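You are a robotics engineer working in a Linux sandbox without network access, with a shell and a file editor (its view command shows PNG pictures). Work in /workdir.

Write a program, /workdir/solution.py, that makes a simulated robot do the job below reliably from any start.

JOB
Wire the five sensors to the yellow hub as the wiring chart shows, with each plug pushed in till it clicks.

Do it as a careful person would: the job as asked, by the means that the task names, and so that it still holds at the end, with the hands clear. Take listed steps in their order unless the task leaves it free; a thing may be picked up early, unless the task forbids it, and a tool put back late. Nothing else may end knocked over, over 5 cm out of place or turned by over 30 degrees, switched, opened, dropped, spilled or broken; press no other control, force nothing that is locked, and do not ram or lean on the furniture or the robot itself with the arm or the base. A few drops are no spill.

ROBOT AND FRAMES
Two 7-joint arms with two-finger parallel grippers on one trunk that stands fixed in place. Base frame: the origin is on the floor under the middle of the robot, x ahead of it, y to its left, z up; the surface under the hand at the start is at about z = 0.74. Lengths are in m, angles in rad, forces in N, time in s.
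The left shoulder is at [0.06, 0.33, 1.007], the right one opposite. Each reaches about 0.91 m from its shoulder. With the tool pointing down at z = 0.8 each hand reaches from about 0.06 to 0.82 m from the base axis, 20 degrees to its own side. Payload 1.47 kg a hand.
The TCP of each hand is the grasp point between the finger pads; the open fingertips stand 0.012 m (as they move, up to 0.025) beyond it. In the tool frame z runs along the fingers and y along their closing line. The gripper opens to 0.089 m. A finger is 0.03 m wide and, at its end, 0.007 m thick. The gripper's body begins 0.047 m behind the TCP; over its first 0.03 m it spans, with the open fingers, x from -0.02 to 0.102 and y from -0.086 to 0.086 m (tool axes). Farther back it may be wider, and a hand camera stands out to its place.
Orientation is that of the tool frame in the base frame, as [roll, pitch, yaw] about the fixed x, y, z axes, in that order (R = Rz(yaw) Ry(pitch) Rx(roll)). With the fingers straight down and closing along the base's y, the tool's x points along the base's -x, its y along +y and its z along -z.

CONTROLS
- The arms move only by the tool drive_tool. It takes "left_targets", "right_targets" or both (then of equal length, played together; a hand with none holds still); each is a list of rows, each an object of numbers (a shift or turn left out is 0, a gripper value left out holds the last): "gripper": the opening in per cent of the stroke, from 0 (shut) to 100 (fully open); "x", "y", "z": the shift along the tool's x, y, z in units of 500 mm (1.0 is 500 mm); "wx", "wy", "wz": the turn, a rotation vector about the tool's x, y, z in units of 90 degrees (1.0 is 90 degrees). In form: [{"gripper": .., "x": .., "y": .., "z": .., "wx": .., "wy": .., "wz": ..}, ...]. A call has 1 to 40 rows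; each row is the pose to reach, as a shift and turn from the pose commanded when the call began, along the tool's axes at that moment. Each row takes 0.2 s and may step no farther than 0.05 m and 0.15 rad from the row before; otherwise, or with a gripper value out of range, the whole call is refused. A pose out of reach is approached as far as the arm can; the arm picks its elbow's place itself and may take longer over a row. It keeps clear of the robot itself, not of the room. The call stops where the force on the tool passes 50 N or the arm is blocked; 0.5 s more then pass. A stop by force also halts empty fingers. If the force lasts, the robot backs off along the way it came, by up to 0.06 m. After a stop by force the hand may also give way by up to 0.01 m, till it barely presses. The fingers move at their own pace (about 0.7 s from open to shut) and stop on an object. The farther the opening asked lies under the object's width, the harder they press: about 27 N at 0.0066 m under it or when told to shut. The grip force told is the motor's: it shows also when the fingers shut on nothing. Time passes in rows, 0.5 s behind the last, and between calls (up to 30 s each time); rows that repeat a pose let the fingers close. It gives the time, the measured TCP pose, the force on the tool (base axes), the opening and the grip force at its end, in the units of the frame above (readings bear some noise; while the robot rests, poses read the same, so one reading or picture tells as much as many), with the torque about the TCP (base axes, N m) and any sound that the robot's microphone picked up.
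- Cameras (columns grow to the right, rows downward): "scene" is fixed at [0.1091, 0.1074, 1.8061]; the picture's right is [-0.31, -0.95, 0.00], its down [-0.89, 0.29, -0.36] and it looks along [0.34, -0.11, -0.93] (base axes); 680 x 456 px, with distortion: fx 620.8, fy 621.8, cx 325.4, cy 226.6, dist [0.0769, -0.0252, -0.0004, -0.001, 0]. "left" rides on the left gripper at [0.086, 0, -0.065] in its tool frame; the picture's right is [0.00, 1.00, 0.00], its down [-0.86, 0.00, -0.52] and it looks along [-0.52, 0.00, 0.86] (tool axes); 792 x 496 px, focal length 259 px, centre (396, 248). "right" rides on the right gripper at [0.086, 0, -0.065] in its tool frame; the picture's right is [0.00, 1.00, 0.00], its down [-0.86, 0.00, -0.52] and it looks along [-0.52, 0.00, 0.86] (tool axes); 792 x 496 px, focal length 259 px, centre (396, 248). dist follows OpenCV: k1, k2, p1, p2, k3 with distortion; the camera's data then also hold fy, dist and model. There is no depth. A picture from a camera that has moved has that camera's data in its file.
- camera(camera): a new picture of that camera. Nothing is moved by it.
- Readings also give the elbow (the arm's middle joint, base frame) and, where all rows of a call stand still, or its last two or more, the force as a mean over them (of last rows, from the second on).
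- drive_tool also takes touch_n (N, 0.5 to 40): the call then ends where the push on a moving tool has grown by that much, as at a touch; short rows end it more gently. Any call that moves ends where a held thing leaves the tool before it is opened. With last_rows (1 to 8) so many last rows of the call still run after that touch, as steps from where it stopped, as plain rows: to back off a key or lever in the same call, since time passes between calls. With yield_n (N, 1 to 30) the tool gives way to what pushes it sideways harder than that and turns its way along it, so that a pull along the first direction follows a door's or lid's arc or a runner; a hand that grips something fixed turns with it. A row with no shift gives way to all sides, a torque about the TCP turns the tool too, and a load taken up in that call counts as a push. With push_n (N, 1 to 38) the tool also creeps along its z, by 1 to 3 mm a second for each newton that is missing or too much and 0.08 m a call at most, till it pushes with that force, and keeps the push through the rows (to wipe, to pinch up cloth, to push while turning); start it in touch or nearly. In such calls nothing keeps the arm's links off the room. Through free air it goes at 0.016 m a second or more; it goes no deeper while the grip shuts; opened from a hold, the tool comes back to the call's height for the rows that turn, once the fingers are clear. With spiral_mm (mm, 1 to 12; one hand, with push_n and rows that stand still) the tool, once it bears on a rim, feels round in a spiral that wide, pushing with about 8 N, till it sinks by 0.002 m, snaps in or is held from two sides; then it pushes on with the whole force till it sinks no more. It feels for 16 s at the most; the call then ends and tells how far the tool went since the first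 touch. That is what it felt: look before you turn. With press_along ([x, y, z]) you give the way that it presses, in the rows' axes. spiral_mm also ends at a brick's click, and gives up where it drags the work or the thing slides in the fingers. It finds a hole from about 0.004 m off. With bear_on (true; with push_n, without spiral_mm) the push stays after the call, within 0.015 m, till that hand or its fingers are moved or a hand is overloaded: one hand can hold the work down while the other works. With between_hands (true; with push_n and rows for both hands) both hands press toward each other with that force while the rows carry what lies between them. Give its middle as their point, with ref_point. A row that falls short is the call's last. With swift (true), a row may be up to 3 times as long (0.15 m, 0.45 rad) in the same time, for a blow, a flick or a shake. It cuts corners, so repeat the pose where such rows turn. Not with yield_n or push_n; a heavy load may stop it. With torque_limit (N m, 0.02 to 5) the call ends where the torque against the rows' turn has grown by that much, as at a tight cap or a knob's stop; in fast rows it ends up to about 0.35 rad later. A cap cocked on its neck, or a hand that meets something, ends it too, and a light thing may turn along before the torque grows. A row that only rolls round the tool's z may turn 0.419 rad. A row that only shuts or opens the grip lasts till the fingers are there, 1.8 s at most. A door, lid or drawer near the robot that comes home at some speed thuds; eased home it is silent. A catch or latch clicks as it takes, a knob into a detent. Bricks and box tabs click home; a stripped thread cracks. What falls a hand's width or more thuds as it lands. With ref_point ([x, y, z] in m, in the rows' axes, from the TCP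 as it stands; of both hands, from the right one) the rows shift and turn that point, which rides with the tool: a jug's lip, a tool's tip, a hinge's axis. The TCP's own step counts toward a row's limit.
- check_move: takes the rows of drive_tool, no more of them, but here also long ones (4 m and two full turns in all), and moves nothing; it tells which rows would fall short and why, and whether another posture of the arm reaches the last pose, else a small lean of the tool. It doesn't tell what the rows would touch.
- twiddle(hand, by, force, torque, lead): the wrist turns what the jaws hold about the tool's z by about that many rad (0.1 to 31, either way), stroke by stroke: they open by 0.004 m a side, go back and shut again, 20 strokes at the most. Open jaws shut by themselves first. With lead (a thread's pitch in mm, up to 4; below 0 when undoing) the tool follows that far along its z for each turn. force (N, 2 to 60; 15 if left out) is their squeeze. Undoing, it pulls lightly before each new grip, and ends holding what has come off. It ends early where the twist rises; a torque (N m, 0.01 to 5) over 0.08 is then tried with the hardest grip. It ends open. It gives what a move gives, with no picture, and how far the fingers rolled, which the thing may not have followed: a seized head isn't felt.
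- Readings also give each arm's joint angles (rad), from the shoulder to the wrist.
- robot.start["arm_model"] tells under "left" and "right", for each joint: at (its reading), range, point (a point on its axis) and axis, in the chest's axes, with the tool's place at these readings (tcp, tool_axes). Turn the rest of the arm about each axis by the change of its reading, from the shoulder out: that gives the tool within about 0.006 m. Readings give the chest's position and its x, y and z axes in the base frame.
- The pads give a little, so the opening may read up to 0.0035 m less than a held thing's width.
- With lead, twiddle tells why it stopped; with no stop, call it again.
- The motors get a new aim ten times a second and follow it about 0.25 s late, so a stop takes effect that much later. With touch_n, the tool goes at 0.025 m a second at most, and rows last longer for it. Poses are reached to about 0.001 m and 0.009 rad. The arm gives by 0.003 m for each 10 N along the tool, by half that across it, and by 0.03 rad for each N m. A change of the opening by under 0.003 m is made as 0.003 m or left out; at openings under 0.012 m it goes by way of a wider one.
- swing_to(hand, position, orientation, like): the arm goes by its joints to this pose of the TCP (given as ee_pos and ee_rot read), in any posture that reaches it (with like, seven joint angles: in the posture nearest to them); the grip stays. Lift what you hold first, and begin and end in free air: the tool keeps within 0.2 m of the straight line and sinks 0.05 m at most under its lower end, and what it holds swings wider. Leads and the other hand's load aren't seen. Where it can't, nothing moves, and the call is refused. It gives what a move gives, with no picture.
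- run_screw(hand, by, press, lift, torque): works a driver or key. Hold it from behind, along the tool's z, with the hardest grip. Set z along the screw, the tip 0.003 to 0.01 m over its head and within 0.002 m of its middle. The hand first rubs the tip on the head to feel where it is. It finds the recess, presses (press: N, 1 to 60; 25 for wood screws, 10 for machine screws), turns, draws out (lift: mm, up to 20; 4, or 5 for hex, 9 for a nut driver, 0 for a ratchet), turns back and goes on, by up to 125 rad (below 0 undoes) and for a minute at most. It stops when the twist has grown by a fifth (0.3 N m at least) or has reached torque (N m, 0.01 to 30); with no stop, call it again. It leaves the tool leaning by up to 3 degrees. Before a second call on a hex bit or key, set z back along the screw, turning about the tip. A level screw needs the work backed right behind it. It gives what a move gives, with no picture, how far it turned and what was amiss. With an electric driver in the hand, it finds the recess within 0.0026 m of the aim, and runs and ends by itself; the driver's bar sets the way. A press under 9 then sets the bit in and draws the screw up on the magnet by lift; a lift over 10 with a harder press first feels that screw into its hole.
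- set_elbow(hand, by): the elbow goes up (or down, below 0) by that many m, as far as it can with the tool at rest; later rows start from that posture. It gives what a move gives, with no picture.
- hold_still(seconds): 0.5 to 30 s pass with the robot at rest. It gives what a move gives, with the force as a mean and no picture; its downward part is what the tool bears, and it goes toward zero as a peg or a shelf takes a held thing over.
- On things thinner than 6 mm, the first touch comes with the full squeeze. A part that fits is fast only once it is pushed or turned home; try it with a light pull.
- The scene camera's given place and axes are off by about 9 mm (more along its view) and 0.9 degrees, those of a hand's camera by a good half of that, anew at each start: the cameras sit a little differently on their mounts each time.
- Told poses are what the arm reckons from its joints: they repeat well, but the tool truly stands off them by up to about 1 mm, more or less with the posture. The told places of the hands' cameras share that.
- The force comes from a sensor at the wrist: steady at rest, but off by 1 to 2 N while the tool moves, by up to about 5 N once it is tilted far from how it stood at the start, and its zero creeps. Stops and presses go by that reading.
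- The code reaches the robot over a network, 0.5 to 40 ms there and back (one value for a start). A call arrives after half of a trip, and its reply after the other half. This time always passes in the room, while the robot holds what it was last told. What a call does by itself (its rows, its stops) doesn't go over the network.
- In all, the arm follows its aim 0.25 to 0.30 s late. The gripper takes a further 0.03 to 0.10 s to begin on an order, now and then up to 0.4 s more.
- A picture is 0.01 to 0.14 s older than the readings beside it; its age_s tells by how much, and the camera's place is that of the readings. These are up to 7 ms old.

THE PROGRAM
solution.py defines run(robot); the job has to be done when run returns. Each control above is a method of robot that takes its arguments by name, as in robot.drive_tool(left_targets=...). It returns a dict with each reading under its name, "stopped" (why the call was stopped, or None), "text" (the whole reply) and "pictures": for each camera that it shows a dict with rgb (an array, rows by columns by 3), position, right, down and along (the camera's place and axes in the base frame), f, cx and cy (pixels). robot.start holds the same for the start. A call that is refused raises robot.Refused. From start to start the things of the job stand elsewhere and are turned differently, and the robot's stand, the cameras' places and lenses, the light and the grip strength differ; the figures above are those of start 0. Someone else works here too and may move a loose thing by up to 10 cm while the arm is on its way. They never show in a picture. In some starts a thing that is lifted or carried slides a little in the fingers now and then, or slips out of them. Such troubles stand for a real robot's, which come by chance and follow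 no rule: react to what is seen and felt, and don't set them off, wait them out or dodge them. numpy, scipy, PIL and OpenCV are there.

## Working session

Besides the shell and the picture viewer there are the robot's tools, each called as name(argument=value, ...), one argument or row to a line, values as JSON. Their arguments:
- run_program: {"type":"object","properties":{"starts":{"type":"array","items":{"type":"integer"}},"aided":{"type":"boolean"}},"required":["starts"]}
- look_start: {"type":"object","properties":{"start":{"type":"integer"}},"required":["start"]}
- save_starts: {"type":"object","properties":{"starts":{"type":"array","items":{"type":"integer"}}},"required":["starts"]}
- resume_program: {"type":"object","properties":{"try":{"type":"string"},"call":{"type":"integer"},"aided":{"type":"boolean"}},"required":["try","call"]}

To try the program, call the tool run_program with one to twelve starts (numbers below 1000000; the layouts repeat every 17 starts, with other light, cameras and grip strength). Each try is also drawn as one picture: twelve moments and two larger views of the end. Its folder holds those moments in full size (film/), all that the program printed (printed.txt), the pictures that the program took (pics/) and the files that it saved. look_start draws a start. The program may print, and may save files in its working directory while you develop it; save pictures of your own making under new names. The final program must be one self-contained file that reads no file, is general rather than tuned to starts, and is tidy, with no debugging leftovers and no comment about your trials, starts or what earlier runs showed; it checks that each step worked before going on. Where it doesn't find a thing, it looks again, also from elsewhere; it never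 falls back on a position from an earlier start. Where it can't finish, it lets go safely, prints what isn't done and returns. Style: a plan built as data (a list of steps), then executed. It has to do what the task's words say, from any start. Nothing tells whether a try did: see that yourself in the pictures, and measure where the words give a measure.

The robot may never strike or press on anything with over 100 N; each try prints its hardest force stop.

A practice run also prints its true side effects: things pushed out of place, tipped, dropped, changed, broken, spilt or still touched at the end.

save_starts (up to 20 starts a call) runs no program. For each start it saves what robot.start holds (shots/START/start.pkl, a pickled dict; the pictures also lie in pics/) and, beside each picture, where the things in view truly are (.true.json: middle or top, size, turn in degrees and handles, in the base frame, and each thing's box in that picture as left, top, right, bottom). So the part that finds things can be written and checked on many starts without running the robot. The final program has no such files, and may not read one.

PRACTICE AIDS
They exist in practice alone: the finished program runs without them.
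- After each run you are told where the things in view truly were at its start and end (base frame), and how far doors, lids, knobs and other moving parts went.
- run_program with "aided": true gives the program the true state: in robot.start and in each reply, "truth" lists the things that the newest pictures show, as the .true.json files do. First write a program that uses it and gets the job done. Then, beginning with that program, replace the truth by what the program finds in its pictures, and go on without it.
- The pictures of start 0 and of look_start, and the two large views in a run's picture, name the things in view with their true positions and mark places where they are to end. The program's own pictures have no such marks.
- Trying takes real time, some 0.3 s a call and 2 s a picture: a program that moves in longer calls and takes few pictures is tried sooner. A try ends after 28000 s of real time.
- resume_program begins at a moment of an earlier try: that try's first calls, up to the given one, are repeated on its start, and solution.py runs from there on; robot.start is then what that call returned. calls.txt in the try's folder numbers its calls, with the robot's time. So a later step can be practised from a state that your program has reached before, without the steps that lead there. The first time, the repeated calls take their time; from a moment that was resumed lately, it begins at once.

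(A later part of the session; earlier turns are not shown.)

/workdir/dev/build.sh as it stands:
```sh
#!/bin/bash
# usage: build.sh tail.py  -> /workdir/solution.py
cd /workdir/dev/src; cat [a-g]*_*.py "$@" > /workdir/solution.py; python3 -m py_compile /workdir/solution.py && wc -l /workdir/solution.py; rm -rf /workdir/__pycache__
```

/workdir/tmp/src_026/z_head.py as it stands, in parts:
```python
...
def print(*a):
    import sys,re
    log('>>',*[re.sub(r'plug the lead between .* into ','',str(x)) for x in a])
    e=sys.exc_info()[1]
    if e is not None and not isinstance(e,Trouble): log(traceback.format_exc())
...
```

```bash
cd /workdir/dev; ./build.sh; cp -r src /workdir/tmp/src_028; grep -n "def plugs_in_space" -A32 ../solution.py; grep -n "def find(self" -A20 ../solution.py; grep -n "truth\|pickle\|open(" ../solution.py
```

```text
1748 /workdir/solution.py
800:def plugs_in_space(views, hue, board, seated):
801-    """The plugs of this hue but the seated ones that two views agree on, wherever they lie or hang, the surest first."""
802-    likeness, plugs, done = plug_score(views, hue), [], []
803-
804-    def score(params):
805-        ends = posed(params[:, None]).at(np.array([NUT[0], 0.042]))
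806-        return likeness(params) - 25 * np.maximum(board.floor(ends) + PLUG_RADIUS - 0.001 - ends[..., 2], 0).sum(1)
807-
808-    heights = TABLE + PLUG_RADIUS + np.arange(0, 0.085, 0.004)
809-    for view, other in (views, views[::-1]):
810-        mask = cv2.GaussianBlur(other.coloured(hue), (0, 0), 2.5)
811-        for pixel in blobs(view, hue):
812-            middles = view.on_level(pixel, heights[:, None])
813-            if any(np.linalg.norm(middles[:, None] - plug.balls()[2:, :3], axis=2).min() < 0.01 for plug in seated):
814-                continue
815-            agreement = other.sample(mask, middles)
816-            best = np.argsort(-agreement)[:4]
817-            if agreement.max() < 0.6 or any(np.linalg.norm(middles[best[0]] - middle) < 0.007 for middle in done):
818-                continue
819-            done.append(middles[best[0]])
820-            plug = fit_plug(score, plug_trials(middles[best], np.radians([-80, -55, -30, -12, 0, 12, 30])), FREE_STEPS)
821-            if plug.middle[2] < TABLE + 0.014 and board.gap(plug.at(np.array([0, 0.05]))).min() > 0:
822-                flat = fit_plug(score, plug_trials(middles[:1], [0]), FLAT_STEPS)
823-                plug = flat if flat.match > plug.match - 0.06 else plug
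824-            if 0.4 < plug.match < 0.75 and board.gap(middles[0]) > 0:  # two plugs that touch make a single patch
825-                ring = middles[0] + PLUG_RADIUS * level(HEADINGS[::6])
826-                plugs += [fit_plug(score, plug_trials([middle], [0]), FLAT_STEPS) for middle in ring]
827-            plugs.append(plug)
828-    return distinct([plug for plug in plugs if plug.match > (0.55 if plug.flat else 0.62)])
829-
830-
831-def closer_look(view, hue, plug):
832-    """A plug's pose made more exact by a near view, or None where it is not as expected."""
1305:    def find(self, lead):
1306-        """Find a loose plug of the lead, or both after some failures: where last seen, else all around the board."""
1307-        last = np.mean([plug.at(0.06) for plug in lead.loose], axis=0) * [1, 1, 0] + TABLE * UP
1308-        side, loose, found = np.sign(self.board.local(last)[1]), 2 - len(lead.sockets), []
1309-        around = [(-0.08, 0.15 * side), (0.08, 0.2 * side), (-0.1, 0.38 * side), (-0.08, -0.15 * side),
1310-                  (0.08, -0.2 * side), (-0.22, 0.2 * side), (-0.1, -0.38 * side)]
1311-        for target in [last] + [self.board.world([x, y, TABLE]) for x, y in around]:
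1312-            try:
1313-                if lead in self.rescan(target, 0.32, np.pi):
1314-                    lead.loose = found = distinct(lead.loose + found)[:loose]
1315-            except Trouble as trouble:
1316-                print(trouble)
1317-            if len(found) >= (loose if lead.failures > 2 else 1):
1318-                break
1319-        if not found:
1320-            raise OutOfReach("no loose plug of the lead is in sight")
1321-
1322-
1323-# ---------------------------------------------------------------- handling plugs
1324-
1325-PATIENCE = 5  # so many failures with a lead's second plug, and its first is pulled out for a new beginning
```

run_program(
  starts=[204,205,206,207,208,209,210,211,212,213,214,215],
)

```text
start 204: the program ran to its end; ended at 771 s after 513 calls; force stops 0; side effects: none; picture: runs/028_start204/film.png
truly, at the start (base frame, m): yellow lead middle [0.615, 0.423, 0.743]; yellow plug middle [0.479, 0.429, 0.747], turned -83.0 degrees; yellow plug middle [0.485, 0.383, 0.747], turned -83.0 degrees; orange lead middle [0.499, 0.304, 0.743]; orange plug middle [0.362, 0.31, 0.747], turned -83.0 degrees; orange plug middle [0.368, 0.265, 0.747], turned -83.0 degrees; green lead middle [0.53, 0.172, 0.743]; green plug middle [0.397, 0.203, 0.747], turned -94.0 degrees; green plug middle [0.394, 0.158, 0.747], turned -94.0 degrees; purple lead middle [0.57, -0.336, 0.743]; purple plug middle [0.444, -0.285, 0.747], turned -103.0 degrees; purple plug middle [0.434, -0.329, 0.747], turned -103.0 degrees; blue lead middle [0.569, -0.47, 0.743]; blue plug middle [0.451, -0.401, 0.747], turned -111.0 degrees; blue plug middle [0.435, -0.444, 0.747], turned -111.0 degrees; wiring chart middle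 [0.757, -0.09, 0.873], turned -92.0 degrees
truly, at the end (base frame, m): yellow lead middle [0.514, 0.02, 0.831]; yellow plug middle [0.434, 0.018, 0.8], turned 171.0 degrees; yellow plug middle [0.544, 0.05, 0.796], turned 102.0 degrees; orange lead middle [0.436, -0.007, 0.81]; orange plug middle [0.544, -0.05, 0.796], turned 15.0 degrees; orange plug middle [0.434, 0.085, 0.8], turned 21.0 degrees; green lead middle [0.455, -0.015, 0.821]; green plug middle [0.544, 0.0, 0.796], turned 12.0 degrees; green plug middle [0.434, -0.118, 0.8], turned -61.0 degrees; purple lead middle [0.468, -0.154, 0.829]; purple plug middle [0.544, -0.15, 0.796], turned 149.0 degrees; purple plug middle [0.434, -0.05, 0.8], turned 29.0 degrees; blue lead middle [0.447, -0.173, 0.836]; blue plug middle [0.434, -0.186, 0.8], turned 171.0 degrees; blue plug middle [0.544, -0.1, 0.796], turned 146.0 degrees
done: find the board
done: find the chart
done: measure the board
done: read the chart
done: find the leads
done: plug the lead between port 2 and sensor 4 from the left into port 2
plug the lead between port 2 and sensor 4 from the left into sensor 4 from the left: the plug slid out of the fingers
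done: plug the lead between port 2 and sensor 4 from the left into sensor 4 from the left
done: plug the lead between port 5 and sensor 3 from the left into port 5
plug the lead between port 5 and sensor 3 from the left into sensor 3 from the left: the plug did not find the hole
done: plug the lead between port 5 and sensor 3 from the left into sensor 3 from the left
done: plug the lead between sensor 1 from the left and port 3 into sensor 1 from the left
done: plug the lead between sensor 1 from the left and port 3 into port 3
done: plug the lead between port 1 and sensor 2 from the left into port 1
done: plug the lead between port 1 and sensor 2 from the left into sensor 2 from the left
done: plug the lead between sensor 5 from the left and port 4 into sensor 5 from the left
done: plug the lead between sensor 5 from the left and port 4 into port 4
done: inspect the sockets
done: clear the hands

start 205: the program ran to its end; ended at 882 s after 597 calls; force stops 0; side effects: none; picture: runs/028_start205/film.png
truly, at the start (base frame, m): yellow lead middle [0.513, 0.473, 0.743]; yellow plug middle [0.378, 0.454, 0.747], turned -72.0 degrees; yellow plug middle [0.392, 0.41, 0.747], turned -72.0 degrees; orange lead middle [0.599, 0.38, 0.743]; orange plug middle [0.462, 0.379, 0.747], turned -80.0 degrees; orange plug middle [0.47, 0.334, 0.747], turned -80.0 degrees; green lead middle [0.611, 0.237, 0.743]; green plug middle [0.481, 0.278, 0.747], turned -98.0 degrees; green plug middle [0.475, 0.233, 0.747], turned -98.0 degrees; purple lead middle [0.656, -0.198, 0.743]; purple plug middle [0.521, -0.218, 0.747], turned -74.0 degrees; purple plug middle [0.536, -0.261, 0.747], turned -71.0 degrees; blue lead middle [0.522, -0.363, 0.743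]; blue plug middle [0.39, -0.332, 0.747], turned -94.0 degrees; blue plug middle [0.387, -0.377, 0.747], turned -94.0 degrees
truly, at the end (base frame, m): yellow lead middle [0.511, 0.04, 0.834]; yellow plug middle [0.484, 0.068, 0.8], turned 94.0 degrees; yellow plug middle [0.594, 0.1, 0.796], turned 109.0 degrees; orange lead middle [0.5, 0.092, 0.814]; orange plug middle [0.484, 0.135, 0.8], turned 20.0 degrees; orange plug middle [0.593, 0.0, 0.796], turned -180.0 degrees; green lead middle [0.58, 0.006, 0.808]; green plug middle [0.483, -0.069, 0.8], turned 6.0 degrees; green plug middle [0.594, 0.05, 0.796], turned -11.0 degrees; purple lead middle [0.57, -0.042, 0.814]; purple plug middle [0.484, 0.0, 0.8], turned 94.0 degrees; purple plug middle [0.594, -0.1, 0.796], turned 169.0 degrees; blue lead middle [0.513, -0.071, 0.908]; blue plug middle [0.484, -0.136, 0.8], turned 170.0 degrees; blue plug middle [0.594, -0.05, 0.796], turned 161.0 degrees
done: find the board
done: find the chart
done: measure the board
done: read the chart
done: find the leads
done: plug the lead between port 2 and sensor 4 from the left into port 2
plug the lead between port 2 and sensor 4 from the left into sensor 4 from the left: the plug slid out of the fingers
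done: plug the lead between port 2 and sensor 4 from the left into sensor 4 from the left
plug the lead between port 5 and sensor 3 from the left into port 5: something is in the way of the hand
done: plug the lead between port 5 and sensor 3 from the left into port 5
done: plug the lead between port 5 and sensor 3 from the left into sensor 3 from the left
done: plug the lead between sensor 1 from the left and port 3 into sensor 1 from the left
plug the lead between sensor 1 from the left and port 3 into port 3: something is in the way of the hand
done: plug the lead between sensor 1 from the left and port 3 into port 3
done: plug the lead between port 1 and sensor 2 from the left into port 1
plug the lead between port 1 and sensor 2 from the left into sensor 2 from the left: the plug did not click
done: plug the lead between port 1 and sensor 2 from the left into sensor 2 from the left
done: plug the lead between sensor 5 from the left and port 4 into sensor 5 from the left
plug the lead between sensor 5 from the left and port 4 into port 4: the fingers did not close on the plug
plug the lead between sensor 5 from the left and port 4 into port 4: the fingers did not close on the plug
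done: plug the lead between sensor 5 from the left and port 4 into port 4
done: inspect the sockets
done: clear the hands

start 206: the program ran to its end; ended at 679 s after 440 calls; force stops 0; side effects: none; picture: runs/028_start206/film.png
truly, at the start (base frame, m): yellow lead middle [0.636, 0.255, 0.743]; yellow plug middle [0.5, 0.268, 0.747], turned -85.0 degrees; yellow plug middle [0.504, 0.222, 0.747], turned -85.0 degrees; orange lead middle [0.534, 0.201, 0.744]; orange plug middle [0.406, 0.24, 0.747], turned -68.0 degrees; orange plug middle [0.423, 0.198, 0.747], turned -68.0 degrees; green lead middle [0.531, 0.091, 0.743]; green plug middle [0.401, 0.131, 0.747], turned -97.0 degrees; green plug middle [0.395, 0.086, 0.747], turned -97.0 degrees; purple lead middle [0.623, -0.458, 0.743]; purple plug middle [0.508, -0.385, 0.747], turned -112.0 degrees; purple plug middle [0.49, -0.427, 0.747], turned -112.0 degrees; blue lead middle [0.642, -0.567, 0.743]; blue plug middle [0.522, -0.501, 0.747], turned -109.0 degrees; blue plug middle [0.507, -0.544, 0.747], turned -109.0 degrees
truly, at the end (base frame, m): yellow lead middle [0.551, -0.066, 0.919]; yellow plug middle [0.594, -0.049, 0.796], turned -70.0 degrees; yellow plug middle [0.484, -0.082, 0.8], turned 8.0 degrees; orange lead middle [0.568, -0.05, 0.815]; orange plug middle [0.594, -0.149, 0.796], turned 40.0 degrees; orange plug middle [0.484, -0.014, 0.8], turned 40.0 degrees; green lead middle [0.504, -0.103, 0.809]; green plug middle [0.483, -0.218, 0.8], turned -136.0 degrees; green plug middle [0.594, -0.1, 0.796], turned -29.0 degrees; purple lead middle [0.501, -0.237, 0.831]; purple plug middle [0.594, -0.25, 0.796], turned 171.0 degrees; purple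 plug middle [0.484, -0.15, 0.8], turned -4.0 degrees; blue lead middle [0.505, -0.263, 0.818]; blue plug middle [0.594, -0.2, 0.796], turned -57.0 degrees; blue plug middle [0.484, -0.286, 0.8], turned 147.0 degrees
done: find the board
done: find the chart
done: measure the board
done: read the chart
done: find the leads
done: plug the lead between port 2 and sensor 4 from the left into port 2
done: plug the lead between port 2 and sensor 4 from the left into sensor 4 from the left
done: plug the lead between port 5 and sensor 3 from the left into port 5
done: plug the lead between port 5 and sensor 3 from the left into sensor 3 from the left
done: plug the lead between sensor 1 from the left and port 3 into sensor 1 from the left
done: plug the lead between sensor 1 from the left and port 3 into port 3
done: plug the lead between port 1 and sensor 2 from the left into port 1
plug the lead between port 1 and sensor 2 from the left into sensor 2 from the left: the plug is not where it was seen
done: plug the lead between port 1 and sensor 2 from the left into sensor 2 from the left
done: plug the lead between sensor 5 from the left and port 4 into sensor 5 from the left
done: plug the lead between sensor 5 from the left and port 4 into port 4
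done: inspect the sockets
done: clear the hands

start 207: the program ran to its end; ended at 860 s after 554 calls; force stops 0; side effects: none; picture: runs/028_start207/film.png
truly, at the start (base frame, m): yellow lead middle [0.676, 0.501, 0.743]; yellow plug middle [0.54, 0.486, 0.747], turned -74.0 degrees; yellow plug middle [0.553, 0.442, 0.747], turned -74.0 degrees; orange lead middle [0.62, 0.333, 0.743]; orange plug middle [0.485, 0.351, 0.747], turned -88.0 degrees; orange plug middle [0.487, 0.305, 0.747], turned -88.0 degrees; green lead middle [0.767, 0.312, 0.744]; green plug middle [0.632, 0.329, 0.748], turned -88.0 degrees; green plug middle [0.634, 0.284, 0.747], turned -87.0 degrees; purple lead middle [0.657, -0.215, 0.743]; purple plug middle [0.519, -0.232, 0.747], turned -64.0 degrees; purple plug middle [0.539, -0.272, 0.747], turned -64.0 degrees; blue lead middle [0.641, -0.396, 0.743]; blue plug middle [0.513, -0.352, 0.747], turned -99.0 degrees; blue plug middle [0.505, -0.397, 0.747], turned -99.0 degrees
truly, at the end (base frame, m): yellow lead middle [0.692, 0.082, 0.833]; yellow plug middle [0.584, 0.068, 0.799], turned 161.0 degrees; yellow plug middle [0.694, 0.1, 0.795], turned 149.0 degrees; orange lead middle [0.621, 0.096, 0.812]; orange plug middle [0.584, 0.136, 0.8], turned 21.0 degrees; orange plug middle [0.694, 0.0, 0.796], turned 107.0 degrees; green lead middle [0.629, 0.041, 0.811]; green plug middle [0.584, -0.068, 0.8], turned 142.0 degrees; green plug middle [0.694, 0.05, 0.796], turned -37.0 degrees; purple lead middle [0.603, -0.064, 0.825]; purple plug middle [0.584, 0.0, 0.8], turned 176.0 degrees; purple plug middle [0.694, -0.1, 0.796], turned -172.0 degrees; blue lead middle [0.639, -0.108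, 0.813]; blue plug middle [0.584, -0.136, 0.8], turned 17.0 degrees; blue plug middle [0.694, -0.05, 0.796], turned -23.0 degrees
done: find the board
done: find the chart
done: measure the board
done: read the chart
done: find the leads
done: plug the lead between port 2 and sensor 4 from the left into port 2
done: plug the lead between port 2 and sensor 4 from the left into sensor 4 from the left
done: plug the lead between port 5 and sensor 3 from the left into port 5
done: plug the lead between port 5 and sensor 3 from the left into sensor 3 from the left
done: plug the lead between sensor 1 from the left and port 3 into sensor 1 from the left
done: plug the lead between sensor 1 from the left and port 3 into port 3
done: plug the lead between port 1 and sensor 2 from the left into port 1
done: plug the lead between port 1 and sensor 2 from the left into sensor 2 from the left
plug the lead between sensor 5 from the left and port 4 into sensor 5 from the left: the plug did not find the hole
done: plug the lead between sensor 5 from the left and port 4 into sensor 5 from the left
done: plug the lead between sensor 5 from the left and port 4 into port 4
done: inspect the sockets
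done: clear the hands

start 208: the program ran to its end; ended at 716 s after 486 calls; force stops 0; side effects: none; picture: runs/028_start208/film.png
truly, at the start (base frame, m): yellow lead middle [0.556, 0.389, 0.743]; yellow plug middle [0.438, 0.458, 0.747], turned -111.0 degrees; yellow plug middle [0.422, 0.415, 0.747], turned -111.0 degrees; orange lead middle [0.534, 0.325, 0.743]; orange plug middle [0.405, 0.369, 0.747], turned -99.0 degrees; orange plug middle [0.398, 0.324, 0.747], turned -99.0 degrees; green lead middle [0.679, 0.23, 0.743]; green plug middle [0.546, 0.258, 0.747], turned -92.0 degrees; green plug middle [0.545, 0.212, 0.747], turned -92.0 degrees; purple lead middle [0.535, -0.263, 0.743]; purple plug middle [0.411, -0.207, 0.747], turned -105.0 degrees; purple plug middle [0.4, -0.251, 0.747], turned -105.0 degrees; blue lead middle [0.655, -0.287, 0.744]; blue plug middle [0.52, -0.311, 0.747], turned -72.0 degrees; blue plug middle [0.536, -0.352, 0.747], turned -71.0 degrees
truly, at the end (base frame, m): yellow lead middle [0.519, 0.074, 0.812]; yellow plug middle [0.484, 0.068, 0.8], turned 36.0 degrees; yellow plug middle [0.594, 0.1, 0.796], turned 110.0 degrees; orange lead middle [0.495, 0.033, 0.819]; orange plug middle [0.594, 0.0, 0.796], turned -53.0 degrees; orange plug middle [0.484, 0.136, 0.8], turned 21.0 degrees; green lead middle [0.525, 0.034, 0.802]; green plug middle [0.483, -0.069, 0.8], turned 164.0 degrees; green plug middle [0.594, 0.05, 0.796], turned -11.0 degrees; purple lead middle [0.486, -0.103, 0.857]; purple plug middle [0.593, -0.1, 0.796], turned 149.0 degrees; purple plug middle [0.484, 0.0, 0.8], turned -154.0 degrees; blue lead middle [0.568, -0.112, 0.81]; blue plug middle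 [0.484, -0.136, 0.8], turned 149.0 degrees; blue plug middle [0.594, -0.05, 0.796], turned 139.0 degrees
done: find the board
done: find the chart
done: measure the board
done: read the chart
done: find the leads
done: plug the lead between port 2 and sensor 4 from the left into port 2
done: plug the lead between port 2 and sensor 4 from the left into sensor 4 from the left
done: plug the lead between port 5 and sensor 3 from the left into port 5
done: plug the lead between port 5 and sensor 3 from the left into sensor 3 from the left
done: plug the lead between sensor 1 from the left and port 3 into sensor 1 from the left
done: plug the lead between sensor 1 from the left and port 3 into port 3
done: plug the lead between port 1 and sensor 2 from the left into port 1
done: plug the lead between port 1 and sensor 2 from the left into sensor 2 from the left
done: plug the lead between sensor 5 from the left and port 4 into sensor 5 from the left
done: plug the lead between sensor 5 from the left and port 4 into port 4
done: inspect the sockets
done: clear the hands

start 209: the program ran to its end; ended at 997 s after 687 calls; force stops 0; side effects: none; picture: runs/028_start209/film.png
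truly, at the start (base frame, m): yellow lead middle [0.599, 0.348, 0.744]; yellow plug middle [0.47, 0.393, 0.747], turned -100.0 degrees; yellow plug middle [0.464, 0.361, 0.747], turned -103.0 degrees; orange lead middle [0.613, 0.293, 0.744]; orange plug middle [0.479, 0.287, 0.747], turned -78.0 degrees; orange plug middle [0.483, 0.248, 0.747], turned -80.0 degrees; green lead middle [0.555, 0.21, 0.743]; green plug middle [0.418, 0.235, 0.747], turned -83.0 degrees; green plug middle [0.424, 0.189, 0.747], turned -82.0 degrees; purple lead middle [0.57, -0.278, 0.744]; purple plug middle [0.433, -0.289, 0.747], turned -77.0 degrees; purple plug middle [0.444, -0.322, 0.747], turned -78.0 degrees; blue lead middle [0.577, -0.33, 0.744]; blue plug middle [0.46, -0.391, 0.747], turned -52.0 degrees; blue plug middle [0.472, -0.417, 0.747], turned -55.0 degrees
truly, at the end (base frame, m): yellow lead middle [0.561, 0.048, 0.808]; yellow plug middle [0.484, 0.018, 0.8], turned -31.0 degrees; yellow plug middle [0.594, 0.05, 0.796], turned 40.0 degrees; orange lead middle [0.569, 0.056, 0.795]; orange plug middle [0.594, -0.05, 0.796], turned -63.0 degrees; orange plug middle [0.483, 0.085, 0.8], turned 40.0 degrees; green lead middle [0.506, -0.017, 0.82]; green plug middle [0.484, -0.118, 0.8], turned 165.0 degrees; green plug middle [0.594, 0.0, 0.796], turned -28.0 degrees; purple lead middle [0.51, -0.12, 0.815]; purple plug middle [0.484, -0.05, 0.8], turned -169.0 degrees; purple plug middle [0.594, -0.15, 0.796], turned 149.0 degrees; blue lead middle [0.496, -0.169, 0.824]; blue plug middle [0.484, -0.186, 0.8], turned -54.0 degrees; blue plug middle [0.594, -0.1, 0.795], turned -122.0 degrees
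done: find the board
done: find the chart
done: measure the board
done: read the chart
done: find the leads
done: plug the lead between port 2 and sensor 4 from the left into port 2
done: plug the lead between port 2 and sensor 4 from the left into sensor 4 from the left
done: plug the lead between port 5 and sensor 3 from the left into port 5
done: plug the lead between port 5 and sensor 3 from the left into sensor 3 from the left
done: plug the lead between sensor 1 from the left and port 3 into sensor 1 from the left
done: plug the lead between sensor 1 from the left and port 3 into port 3
plug the lead between port 1 and sensor 2 from the left into port 1: the fingers did not close on the plug
plug the lead between port 1 and sensor 2 from the left into port 1: the plug is not where it was seen
plug the lead between port 1 and sensor 2 from the left into port 1: the plug is not where it was seen
plug the lead between port 1 and sensor 2 from the left into port 1: the plug did not click
done: plug the lead between port 1 and sensor 2 from the left into port 1
done: plug the lead between port 1 and sensor 2 from the left into sensor 2 from the left
done: plug the lead between sensor 5 from the left and port 4 into sensor 5 from the left
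done: plug the lead between sensor 5 from the left and port 4 into port 4
done: inspect the sockets
done: clear the hands

start 210: the program ran to its end; ended at 1274 s after 828 calls; force stops 0; side effects: none; picture: runs/028_start210/film.png
truly, at the start (base frame, m): yellow lead middle [0.68, 0.48, 0.743]; yellow plug middle [0.545, 0.5, 0.747], turned -89.0 degrees; yellow plug middle [0.546, 0.455, 0.747], turned -89.0 degrees; orange lead middle [0.674, 0.394, 0.743]; orange plug middle [0.538, 0.377, 0.747], turned -73.0 degrees; orange plug middle [0.551, 0.334, 0.747], turned -73.0 degrees; green lead middle [0.637, 0.285, 0.743]; green plug middle [0.501, 0.27, 0.747], turned -74.0 degrees; green plug middle [0.514, 0.226, 0.747], turned -74.0 degrees; purple lead middle [0.725, -0.23, 0.743]; purple plug middle [0.589, -0.245, 0.747], turned -74.0 degrees; purple plug middle [0.602, -0.289, 0.747], turned -74.0 degrees; blue lead middle [0.616, -0.305, 0.743]; blue plug middle [0.48, -0.321, 0.747], turned -52.0 degrees; blue plug middle [0.508, -0.357, 0.747], turned -52.0 degrees
truly, at the end (base frame, m): yellow lead middle [0.686, 0.092, 0.82]; yellow plug middle [0.584, 0.068, 0.8], turned 162.0 degrees; yellow plug middle [0.694, 0.1, 0.796], turned 149.0 degrees; orange lead middle [0.681, 0.109, 0.818]; orange plug middle [0.694, 0.0, 0.796], turned -96.0 degrees; orange plug middle [0.584, 0.136, 0.8], turned 19.0 degrees; green lead middle [0.63, 0.048, 0.8]; green plug middle [0.694, 0.051, 0.796], turned -20.0 degrees; green plug middle [0.583, -0.068, 0.8], turned -59.0 degrees; purple lead middle [0.581, -0.047, 0.84]; purple plug middle [0.694, -0.101, 0.796], turned -149.0 degrees; purple plug middle [0.584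, 0.0, 0.8], turned 129.0 degrees; blue lead middle [0.654, -0.144, 0.85]; blue plug middle [0.693, -0.05, 0.796], turned -11.0 degrees; blue plug middle [0.584, -0.136, 0.8], turned -124.0 degrees
done: find the board
done: find the chart
done: measure the board
done: read the chart
done: find the leads
done: plug the lead between port 2 and sensor 4 from the left into port 2
plug the lead between port 2 and sensor 4 from the left into sensor 4 from the left: the plug does not lie flat in the fingers
done: plug the lead between port 2 and sensor 4 from the left into sensor 4 from the left
plug the lead between port 5 and sensor 3 from the left into port 5: the plug does not lie flat in the fingers
done: plug the lead between port 5 and sensor 3 from the left into port 5
plug the lead between port 5 and sensor 3 from the left into sensor 3 from the left: the plug has left the fingers
plug the lead between port 5 and sensor 3 from the left into sensor 3 from the left: the fingers did not close on the plug
done: plug the lead between port 5 and sensor 3 from the left into sensor 3 from the left
plug the lead between sensor 1 from the left and port 3 into sensor 1 from the left: the plug does not lie flat in the fingers
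done: plug the lead between sensor 1 from the left and port 3 into sensor 1 from the left
done: plug the lead between sensor 1 from the left and port 3 into port 3
done: plug the lead between port 1 and sensor 2 from the left into port 1
done: plug the lead between port 1 and sensor 2 from the left into sensor 2 from the left
done: plug the lead between sensor 5 from the left and port 4 into sensor 5 from the left
plug the lead between sensor 5 from the left and port 4 into port 4: no loose plug of the lead is in sight
plug the lead between sensor 5 from the left and port 4 into port 4: no loose plug of the lead is in sight
done: free a lead that is stuck
done: look for a plug that has popped out
plug the lead between sensor 5 from the left and port 4 into sensor 5 from the left: something lies across the socket
done: plug the lead between sensor 5 from the left and port 4 into sensor 5 from the left
done: plug the lead between sensor 5 from the left and port 4 into port 4
done: inspect the sockets
done: clear the hands

start 211: the program ran to its end; ended at 708 s after 472 calls; force stops 0; side effects: none; picture: runs/028_start211/film.png
truly, at the start (base frame, m): yellow lead middle [0.54, 0.36, 0.748]; yellow plug middle [0.451, 0.46, 0.747], turned -129.0 degrees; yellow plug middle [0.422, 0.425, 0.747], turned -129.0 degrees; orange lead middle [0.65, 0.409, 0.743]; orange plug middle [0.517, 0.378, 0.747], turned -67.0 degrees; orange plug middle [0.535, 0.336, 0.747], turned -67.0 degrees; green lead middle [0.586, 0.299, 0.743]; green plug middle [0.45, 0.292, 0.747], turned -77.0 degrees; green plug middle [0.46, 0.247, 0.747], turned -77.0 degrees; purple lead middle [0.608, -0.222, 0.743]; purple plug middle [0.472, -0.216, 0.747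], turned -83.0 degrees; purple plug middle [0.477, -0.261, 0.747], turned -83.0 degrees; blue lead middle [0.553, -0.383, 0.743]; blue plug middle [0.431, -0.323, 0.747], turned -107.0 degrees; blue plug middle [0.418, -0.366, 0.747], turned -107.0 degrees; wiring chart middle [0.816, -0.116, 0.873], turned -92.0 degrees
truly, at the end (base frame, m): yellow lead middle [0.53, 0.014, 0.879]; yellow plug middle [0.484, 0.068, 0.8], turned -9.0 degrees; yellow plug middle [0.594, 0.1, 0.796], turned 131.0 degrees; orange lead middle [0.583, 0.103, 0.809]; orange plug middle [0.594, 0.0, 0.796], turned -98.0 degrees; orange plug middle [0.483, 0.135, 0.8], turned 18.0 degrees; green lead middle [0.506, 0.049, 0.82]; green plug middle [0.483, -0.068, 0.8], turned 163.0 degrees; green plug middle [0.594, 0.05, 0.796], turned -11.0 degrees; purple lead middle [0.532, -0.039, 0.814]; purple plug middle [0.484, 0.0, 0.8], turned -146.0 degrees; purple plug middle [0.594, -0.1, 0.796], turned 148.0 degrees; blue lead middle [0.503, -0.11, 0.826]; blue plug middle [0.594, -0.05, 0.796], turned -86.0 degrees; blue plug middle [0.484, -0.136, 0.8], turned 170.0 degrees
done: find the board
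done: find the chart
done: measure the board
done: read the chart
done: find the leads
done: plug the lead between port 2 and sensor 4 from the left into port 2
done: plug the lead between port 2 and sensor 4 from the left into sensor 4 from the left
done: plug the lead between port 5 and sensor 3 from the left into port 5
done: plug the lead between port 5 and sensor 3 from the left into sensor 3 from the left
plug the lead between sensor 1 from the left and port 3 into sensor 1 from the left: the plug slid out of the fingers
done: plug the lead between sensor 1 from the left and port 3 into sensor 1 from the left
done: plug the lead between sensor 1 from the left and port 3 into port 3
done: plug the lead between port 1 and sensor 2 from the left into port 1
done: plug the lead between port 1 and sensor 2 from the left into sensor 2 from the left
done: plug the lead between sensor 5 from the left and port 4 into sensor 5 from the left
done: plug the lead between sensor 5 from the left and port 4 into port 4
done: inspect the sockets
done: clear the hands

start 212: the program ran to its end; ended at 1070 s after 690 calls; force stops 0; side effects: none; picture: runs/028_start212/film.png
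truly, at the start (base frame, m): yellow lead middle [0.731, 0.45, 0.744]; yellow plug middle [0.597, 0.429, 0.747], turned -71.0 degrees; yellow plug middle [0.611, 0.386, 0.747], turned -71.0 degrees; orange lead middle [0.672, 0.404, 0.743]; orange plug middle [0.543, 0.362, 0.747], turned -62.0 degrees; orange plug middle [0.564, 0.322, 0.747], turned -62.0 degrees; green lead middle [0.747, 0.25, 0.743]; green plug middle [0.633, 0.283, 0.747], turned -88.0 degrees; green plug middle [0.635, 0.237, 0.747], turned -88.0 degrees; purple lead middle [0.757, -0.209, 0.743]; purple plug middle [0.622, -0.229, 0.747], turned -72.0 degrees; purple plug middle [0.636, -0.272, 0.747], turned -72.0 degrees; blue lead middle [0.696, -0.369, 0.743]; blue plug middle [0.561, -0.357, 0.747], turned -86.0 degrees; blue plug middle [0.564, -0.402, 0.747], turned -86.0 degrees
truly, at the end (base frame, m): yellow lead middle [0.657, 0.083, 0.809]; yellow plug middle [0.694, 0.1, 0.796], turned 149.0 degrees; yellow plug middle [0.584, 0.068, 0.8], turned -86.0 degrees; orange lead middle [0.612, 0.107, 0.834]; orange plug middle [0.694, 0.0, 0.796], turned 9.0 degrees; orange plug middle [0.584, 0.136, 0.8], turned -107.0 degrees; green lead middle [0.678, 0.036, 0.857]; green plug middle [0.584, -0.068, 0.8], turned -151.0 degrees; green plug middle [0.694, 0.05, 0.796], turned -43.0 degrees; purple lead middle [0.601, -0.06, 0.823]; purple plug middle [0.694, -0.1, 0.796], turned -149.0 degrees; purple plug middle [0.584, 0.0, 0.8], turned 41.0 degrees; blue lead middle [0.632, -0.106, 0.815]; blue plug middle [0.694, -0.05, 0.796], turned 114.0 degrees; blue plug middle [0.584, -0.136, 0.8], turned -6.0 degrees
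done: find the board
done: find the chart
done: measure the board
done: read the chart
done: find the leads
done: plug the lead between port 2 and sensor 4 from the left into port 2
done: plug the lead between port 2 and sensor 4 from the left into sensor 4 from the left
plug the lead between port 5 and sensor 3 from the left into port 5: something is in the way of the hand
done: plug the lead between port 5 and sensor 3 from the left into port 5
done: plug the lead between port 5 and sensor 3 from the left into sensor 3 from the left
done: plug the lead between sensor 1 from the left and port 3 into sensor 1 from the left
plug the lead between sensor 1 from the left and port 3 into port 3: the plug did not find the hole
done: plug the lead between sensor 1 from the left and port 3 into port 3
plug the lead between port 1 and sensor 2 from the left into port 1: the plug is not where it was seen
done: plug the lead between port 1 and sensor 2 from the left into port 1
plug the lead between port 1 and sensor 2 from the left into sensor 2 from the left: the fingers did not close on the plug
sensor 1 from the left is empty again
done: look for a plug that has popped out
done: plug the lead between sensor 1 from the left and port 3 into sensor 1 from the left
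done: plug the lead between port 1 and sensor 2 from the left into sensor 2 from the left
plug the lead between sensor 5 from the left and port 4 into sensor 5 from the left: the plug met no socket
done: plug the lead between sensor 5 from the left and port 4 into sensor 5 from the left
there is no room for a second view
done: plug the lead between sensor 5 from the left and port 4 into port 4
done: inspect the sockets
done: clear the hands

start 213: the program ran to its end; ended at 731 s after 511 calls; force stops 0; side effects: none; picture: runs/028_start213/film.png
truly, at the start (base frame, m): yellow lead middle [0.571, 0.332, 0.743]; yellow plug middle [0.436, 0.349, 0.747], turned -87.0 degrees; yellow plug middle [0.438, 0.304, 0.747], turned -87.0 degrees; orange lead middle [0.587, 0.236, 0.743]; orange plug middle [0.452, 0.252, 0.747], turned -87.0 degrees; orange plug middle [0.454, 0.207, 0.747], turned -87.0 degrees; green lead middle [0.682, 0.195, 0.745]; green plug middle [0.551, 0.158, 0.747], turned 104.0 degrees; green plug middle [0.578, 0.12, 0.748], turned 131.0 degrees; purple lead middle [0.673, -0.409, 0.745]; purple plug middle [0.55, -0.339, 0.747], turned -112.0 degrees; purple plug middle [0.543, -0.384, 0.747], turned -111.0 degrees; blue lead middle [0.683, -0.437, 0.745]; blue plug middle [0.547, -0.459, 0.748], turned -71.0 degrees; blue plug middle [0.566, -0.503, 0.747], turned -72.0 degrees
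truly, at the end (base frame, m): yellow lead middle [0.62, 0.018, 0.813]; yellow plug middle [0.534, -0.031, 0.8], turned 104.0 degrees; yellow plug middle [0.644, 0.0, 0.796], turned -124.0 degrees; orange lead middle [0.541, -0.049, 0.846]; orange plug middle [0.644, -0.1, 0.796], turned -15.0 degrees; orange plug middle [0.534, 0.035, 0.8], turned 18.0 degrees; green lead middle [0.556, -0.055, 0.814]; green plug middle [0.534, -0.168, 0.8], turned -16.0 degrees; green plug middle [0.644, -0.05, 0.796], turned 151.0 degrees; purple lead middle [0.562, -0.192, 0.828]; purple plug middle [0.644, -0.199, 0.796], turned 150.0 degrees; purple plug middle [0.534, -0.1, 0.8], turned -26.0 degrees; blue lead middle [0.556, -0.213, 0.833]; blue plug middle [0.534, -0.236, 0.8], turned 148.0 degrees; blue plug middle [0.644, -0.15, 0.796], turned -147.0 degrees
done: find the board
done: find the chart
done: measure the board
done: read the chart
done: find the leads
done: plug the lead between port 2 and sensor 4 from the left into port 2
done: plug the lead between port 2 and sensor 4 from the left into sensor 4 from the left
done: plug the lead between port 5 and sensor 3 from the left into port 5
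done: plug the lead between port 5 and sensor 3 from the left into sensor 3 from the left
done: plug the lead between sensor 1 from the left and port 3 into sensor 1 from the left
done: plug the lead between sensor 1 from the left and port 3 into port 3
done: plug the lead between port 1 and sensor 2 from the left into port 1
done: plug the lead between port 1 and sensor 2 from the left into sensor 2 from the left
done: plug the lead between sensor 5 from the left and port 4 into sensor 5 from the left
done: plug the lead between sensor 5 from the left and port 4 into port 4
done: inspect the sockets
done: clear the hands

start 214: the program ran to its end; ended at 1776 s after 1124 calls; force stops 0; side effects: none; picture: runs/028_start214/film.png
truly, at the start (base frame, m): yellow lead middle [0.626, 0.312, 0.744]; yellow plug middle [0.484, 0.314, 0.747], turned -86.0 degrees; yellow plug middle [0.503, 0.269, 0.747], turned -84.0 degrees; orange lead middle [0.687, 0.267, 0.744]; orange plug middle [0.582, 0.189, 0.747], turned -40.0 degrees; orange plug middle [0.601, 0.158, 0.747], turned -47.0 degrees; green lead middle [0.592, 0.146, 0.743]; green plug middle [0.456, 0.138, 0.747], turned -77.0 degrees; green plug middle [0.466, 0.094, 0.747], turned -77.0 degrees; purple lead middle [0.68, -0.474, 0.743]; purple plug middle [0.567, -0.397, 0.747], turned -114.0 degrees; purple plug middle [0.549, -0.436, 0.748], turned -111.0 degrees; blue lead middle [0.583, -0.485, 0.744]; blue plug middle [0.438, -0.498, 0.747], turned -75.0 degrees; blue plug middle [0.47, -0.544, 0.747], turned -80.0 degrees
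truly, at the end (base frame, m): yellow lead middle [0.598, -0.128, 0.815]; yellow plug middle [0.644, -0.05, 0.796], turned -141.0 degrees; yellow plug middle [0.534, -0.082, 0.8], turned -14.0 degrees; orange lead middle [0.562, -0.031, 0.82]; orange plug middle [0.534, -0.013, 0.8], turned 109.0 degrees; orange plug middle [0.543, -0.033, 0.82], turned -150.0 degrees; green lead middle [0.585, -0.095, 0.798]; green plug middle [0.534, -0.217, 0.801], turned -134.0 degrees; green plug middle [0.644, -0.1, 0.796], turned -48.0 degrees; purple lead middle [0.552, -0.249, 0.825]; purple plug middle [0.644, -0.25, 0.796], turned 171.0 degrees; purple plug middle [0.534, -0.15, 0.8], turned -14.0 degrees; blue lead middle [0.545, -0.273, 0.834]; blue plug middle [0.534, -0.286, 0.8], turned -32.0 degrees; blue plug middle [0.644, -0.2, 0.796], turned 13.0 degrees
n port 1 and sensor 2 from the left into port 1
done: plug the lead between port 1 and sensor 2 from the left into sensor 2 from the left
done: plug the lead between sensor 5 from the left and port 4 into sensor 5 from the left
done: plug the lead between sensor 5 from the left and port 4 into port 4
done: inspect the sockets
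done: clear the hands
plug the lead between sensor 1 from the left and port 3 into port 3: no hand can get at the plug
done: clear the hands
plug the lead between sensor 1 from the left and port 3 into port 3: no hand can get at the plug
done: free a lead that is stuck
done: look for a plug that has popped out
plug the lead between sensor 1 from the left and port 3 into sensor 1 from the left: something is in the way of the hand
done: plug the lead between sensor 1 from the left and port 3 into sensor 1 from the left
done: inspect the sockets
done: clear the hands
plug the lead between sensor 1 from the left and port 3 into port 3: no hand can get at the plug
done: clear the hands
plug the lead between sensor 1 from the left and port 3 into port 3: no hand can get at the plug
done: free a lead that is stuck
done: look for a plug that has popped out
done: plug the lead between sensor 1 from the left and port 3 into sensor 1 from the left
done: inspect the sockets
done: clear the hands
plug the lead between sensor 1 from the left and port 3 into port 3: no hand can get at the plug
done: clear the hands
plug the lead between sensor 1 from the left and port 3 into port 3: no hand can get at the plug
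done: free a lead that is stuck
done: look for a plug that has popped out
done: clear the hands
plug the lead between sensor 1 from the left and port 3 into sensor 1 from the left: something is in the way of the hand
done: clear the hands
plug the lead between sensor 1 from the left and port 3 into sensor 1 from the left: the plug slid out of the fingers
done: plug the lead between sensor 1 from the left and port 3 into sensor 1 from the left
done: inspect the sockets
plug the lead between sensor 1 from the left and port 3 into port 3: no hand can get at the plug
plug the lead between sensor 1 from the left and port 3 into port 3: no hand can get at the plug
done: free a lead that is stuck
done: look for a plug that has popped out
done: plug the lead between sensor 1 from the left and port 3 into sensor 1 from the left
done: inspect the sockets
done: clear the hands
NOT DONE: plug the lead between sensor 1 from the left and port 3 into port 3

start 215: the program ran to its end; ended at 691 s after 449 calls; force stops 0; side effects: none; picture: runs/028_start215/film.png
truly, at the start (base frame, m): yellow lead middle [0.577, 0.5, 0.743]; yellow plug middle [0.45, 0.449, 0.747], turned -58.0 degrees; yellow plug middle [0.474, 0.41, 0.747], turned -58.0 degrees; orange lead middle [0.467, 0.308, 0.743]; orange plug middle [0.33, 0.311, 0.747], turned -82.0 degrees; orange plug middle [0.337, 0.266, 0.747], turned -82.0 degrees; green lead middle [0.517, 0.159, 0.743]; green plug middle [0.403, 0.209, 0.747], turned -122.0 degrees; green plug middle [0.379, 0.17, 0.747], turned -122.0 degrees; purple lead middle [0.569, -0.279, 0.743]; purple plug middle [0.436, -0.305, 0.747], turned -69.0 degrees; purple plug middle [0.452, -0.348, 0.747], turned -69.0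 degrees; blue lead middle [0.495, -0.391, 0.743]; blue plug middle [0.364, -0.426, 0.747], turned -66.0 degrees; blue plug middle [0.382, -0.467, 0.747], turned -66.0 degrees; wiring chart middle [0.818, -0.031, 0.873], turned -100.0 degrees
truly, at the end (base frame, m): yellow lead middle [0.445, 0.056, 0.813]; yellow plug middle [0.434, 0.018, 0.8], turned 81.0 degrees; yellow plug middle [0.544, 0.05, 0.796], turned 101.0 degrees; orange lead middle [0.435, -0.003, 0.808]; orange plug middle [0.544, -0.05, 0.796], turned 15.0 degrees; orange plug middle [0.435, 0.085, 0.8], turned 19.0 degrees; green lead middle [0.464, -0.036, 0.808]; green plug middle [0.544, 0.0, 0.796], turned 49.0 degrees; green plug middle [0.433, -0.117, 0.8], turned 128.0 degrees; purple lead middle [0.508, -0.111, 0.813]; purple plug middle [0.544, -0.15, 0.796], turned 159.0 degrees; purple plug middle [0.434, -0.05, 0.8], turned -11.0 degrees; blue lead middle [0.512, -0.182, 0.899]; blue plug middle [0.434, -0.186, 0.8], turned 170.0 degrees; blue plug middle [0.544, -0.1, 0.796], turned 169.0 degrees
done: find the board
done: find the chart
done: measure the board
done: read the chart
done: find the leads
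done: plug the lead between port 2 and sensor 4 from the left into port 2
plug the lead between port 2 and sensor 4 from the left into sensor 4 from the left: something is in the way of the hand
done: plug the lead between port 2 and sensor 4 from the left into sensor 4 from the left
done: plug the lead between port 5 and sensor 3 from the left into port 5
done: plug the lead between port 5 and sensor 3 from the left into sensor 3 from the left
done: plug the lead between sensor 1 from the left and port 3 into sensor 1 from the left
done: plug the lead between sensor 1 from the left and port 3 into port 3
done: plug the lead between port 1 and sensor 2 from the left into port 1
done: plug the lead between port 1 and sensor 2 from the left into sensor 2 from the left
done: plug the lead between sensor 5 from the left and port 4 into sensor 5 from the left
done: plug the lead between sensor 5 from the left and port 4 into port 4
done: inspect the sockets
done: clear the hands
```

```bash
cd /workdir/runs/028_start214; sed 's/plug the lead between .* into //; s/ from the left//' printed.txt | cut -c1-90 | head -60; ls pics | grep -c png; ls pics | grep png | tail -12
```

```text
done: find the board
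done: find the chart
done: measure the board
done: read the chart
done: find the leads
done: port 2
done: sensor 4
done: port 5
done: sensor 3
done: sensor 1
port 3: the fingers did not close on the plug
port 3: no hand can get at the plug
port 3: no hand can get at the plug
done: free a lead that is stuck
done: look for a plug that has popped out
sensor 1: the plug slid out of the fingers
sensor 1: the fingers did not close on the plug
done: sensor 1
port 3: the right hand fell short (stopped in row 5 (right hand): the held thing left the 
port 3: the plug slid out of the fingers
port 3: the fingers did not close on the plug
port 3: the plug slid out of the fingers
port 3: no hand can get at the plug
done: free a lead that is stuck
done: look for a plug that has popped out
done: sensor 1
done: port 1
done: sensor 2
done: sensor 5
done: port 4
done: inspect the sockets
done: clear the hands
port 3: no hand can get at the plug
done: clear the hands
port 3: no hand can get at the plug
done: free a lead that is stuck
done: look for a plug that has popped out
sensor 1: something is in the way of the hand
done: sensor 1
done: inspect the sockets
done: clear the hands
port 3: no hand can get at the plug
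done: clear the hands
port 3: no hand can get at the plug
done: free a lead that is stuck
done: look for a plug that has popped out
done: sensor 1
done: inspect the sockets
done: clear the hands
port 3: no hand can get at the plug
done: clear the hands
port 3: no hand can get at the plug
done: free a lead that is stuck
done: look for a plug that has popped out
done: clear the hands
sensor 1: something is in the way of the hand
done: clear the hands
sensor 1: the plug slid out of the fingers
done: sensor 1
done: inspect the sockets
191
925_left.png
954_right.png
956_right.png
961_left.png
963_left.png
967_left.png
969_left.png
973_left.png
975_left.png
991_right.png
993_right.png
998_left.png
```

View /workdir/runs/028_start214/film.png

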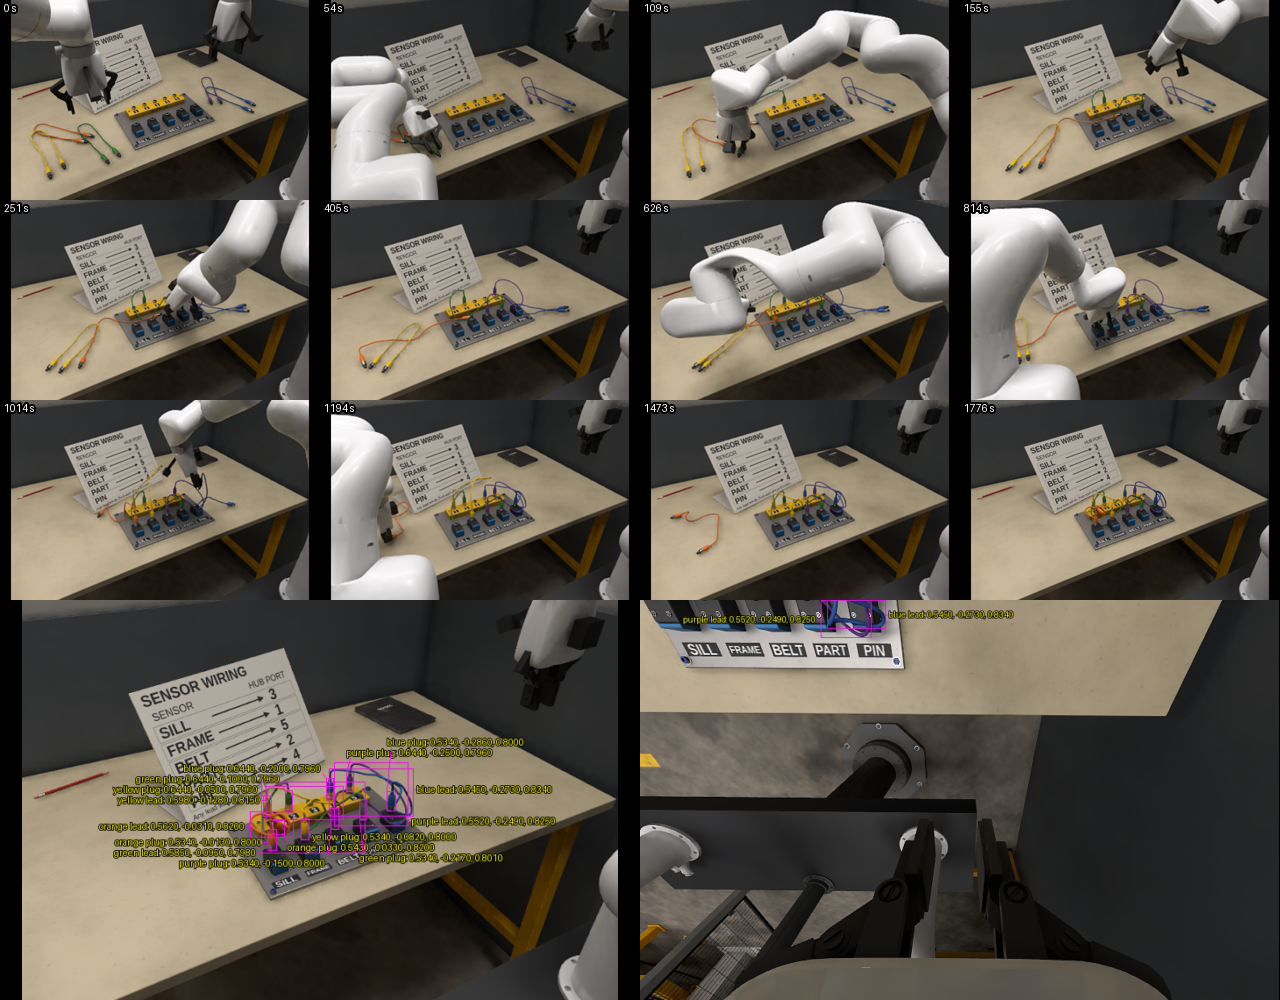

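```bash
cd /workdir; ls; wc -l solution.py dev/src/*; cmp solution.py tmp/src_028 2>/dev/null; ls tmp/src_028 | head; ls runs | tail -15
```

```text
dev
pics
runs
shots
solution.py
start0
tmp
  1748 solution.py
   113 dev/src/a_base.py
   166 dev/src/b_arm.py
   135 dev/src/c_world.py
    91 dev/src/d1_view.py
   119 dev/src/d2_board.py
    79 dev/src/d3_chart.py
   186 dev/src/d4_plugs.py
   239 dev/src/e_plan.py
   102 dev/src/f1_cell.py
    92 dev/src/f2_survey.py
   358 dev/src/f3_wiring.py
    68 dev/src/g_run.py
    48 dev/src/z_e1.py
    23 dev/src/z_e2.py
    17 dev/src/z_e3.py
    89 dev/src/z_head.py
     9 dev/src/z_r1.py
    11 dev/src/z_r2.py
    17 dev/src/z_sur.py
    15 dev/src/z_t1.py
  3725 total
a_base.py
b_arm.py
c_world.py
d1_view.py
d2_board.py
d3_chart.py
d4_plugs.py
e_plan.py
f1_cell.py
f2_survey.py
026_start117
026_start118
027_start112
028_start204
028_start205
028_start206
028_start207
028_start208
028_start209
028_start210
028_start211
028_start212
028_start213
028_start214
028_start215
```

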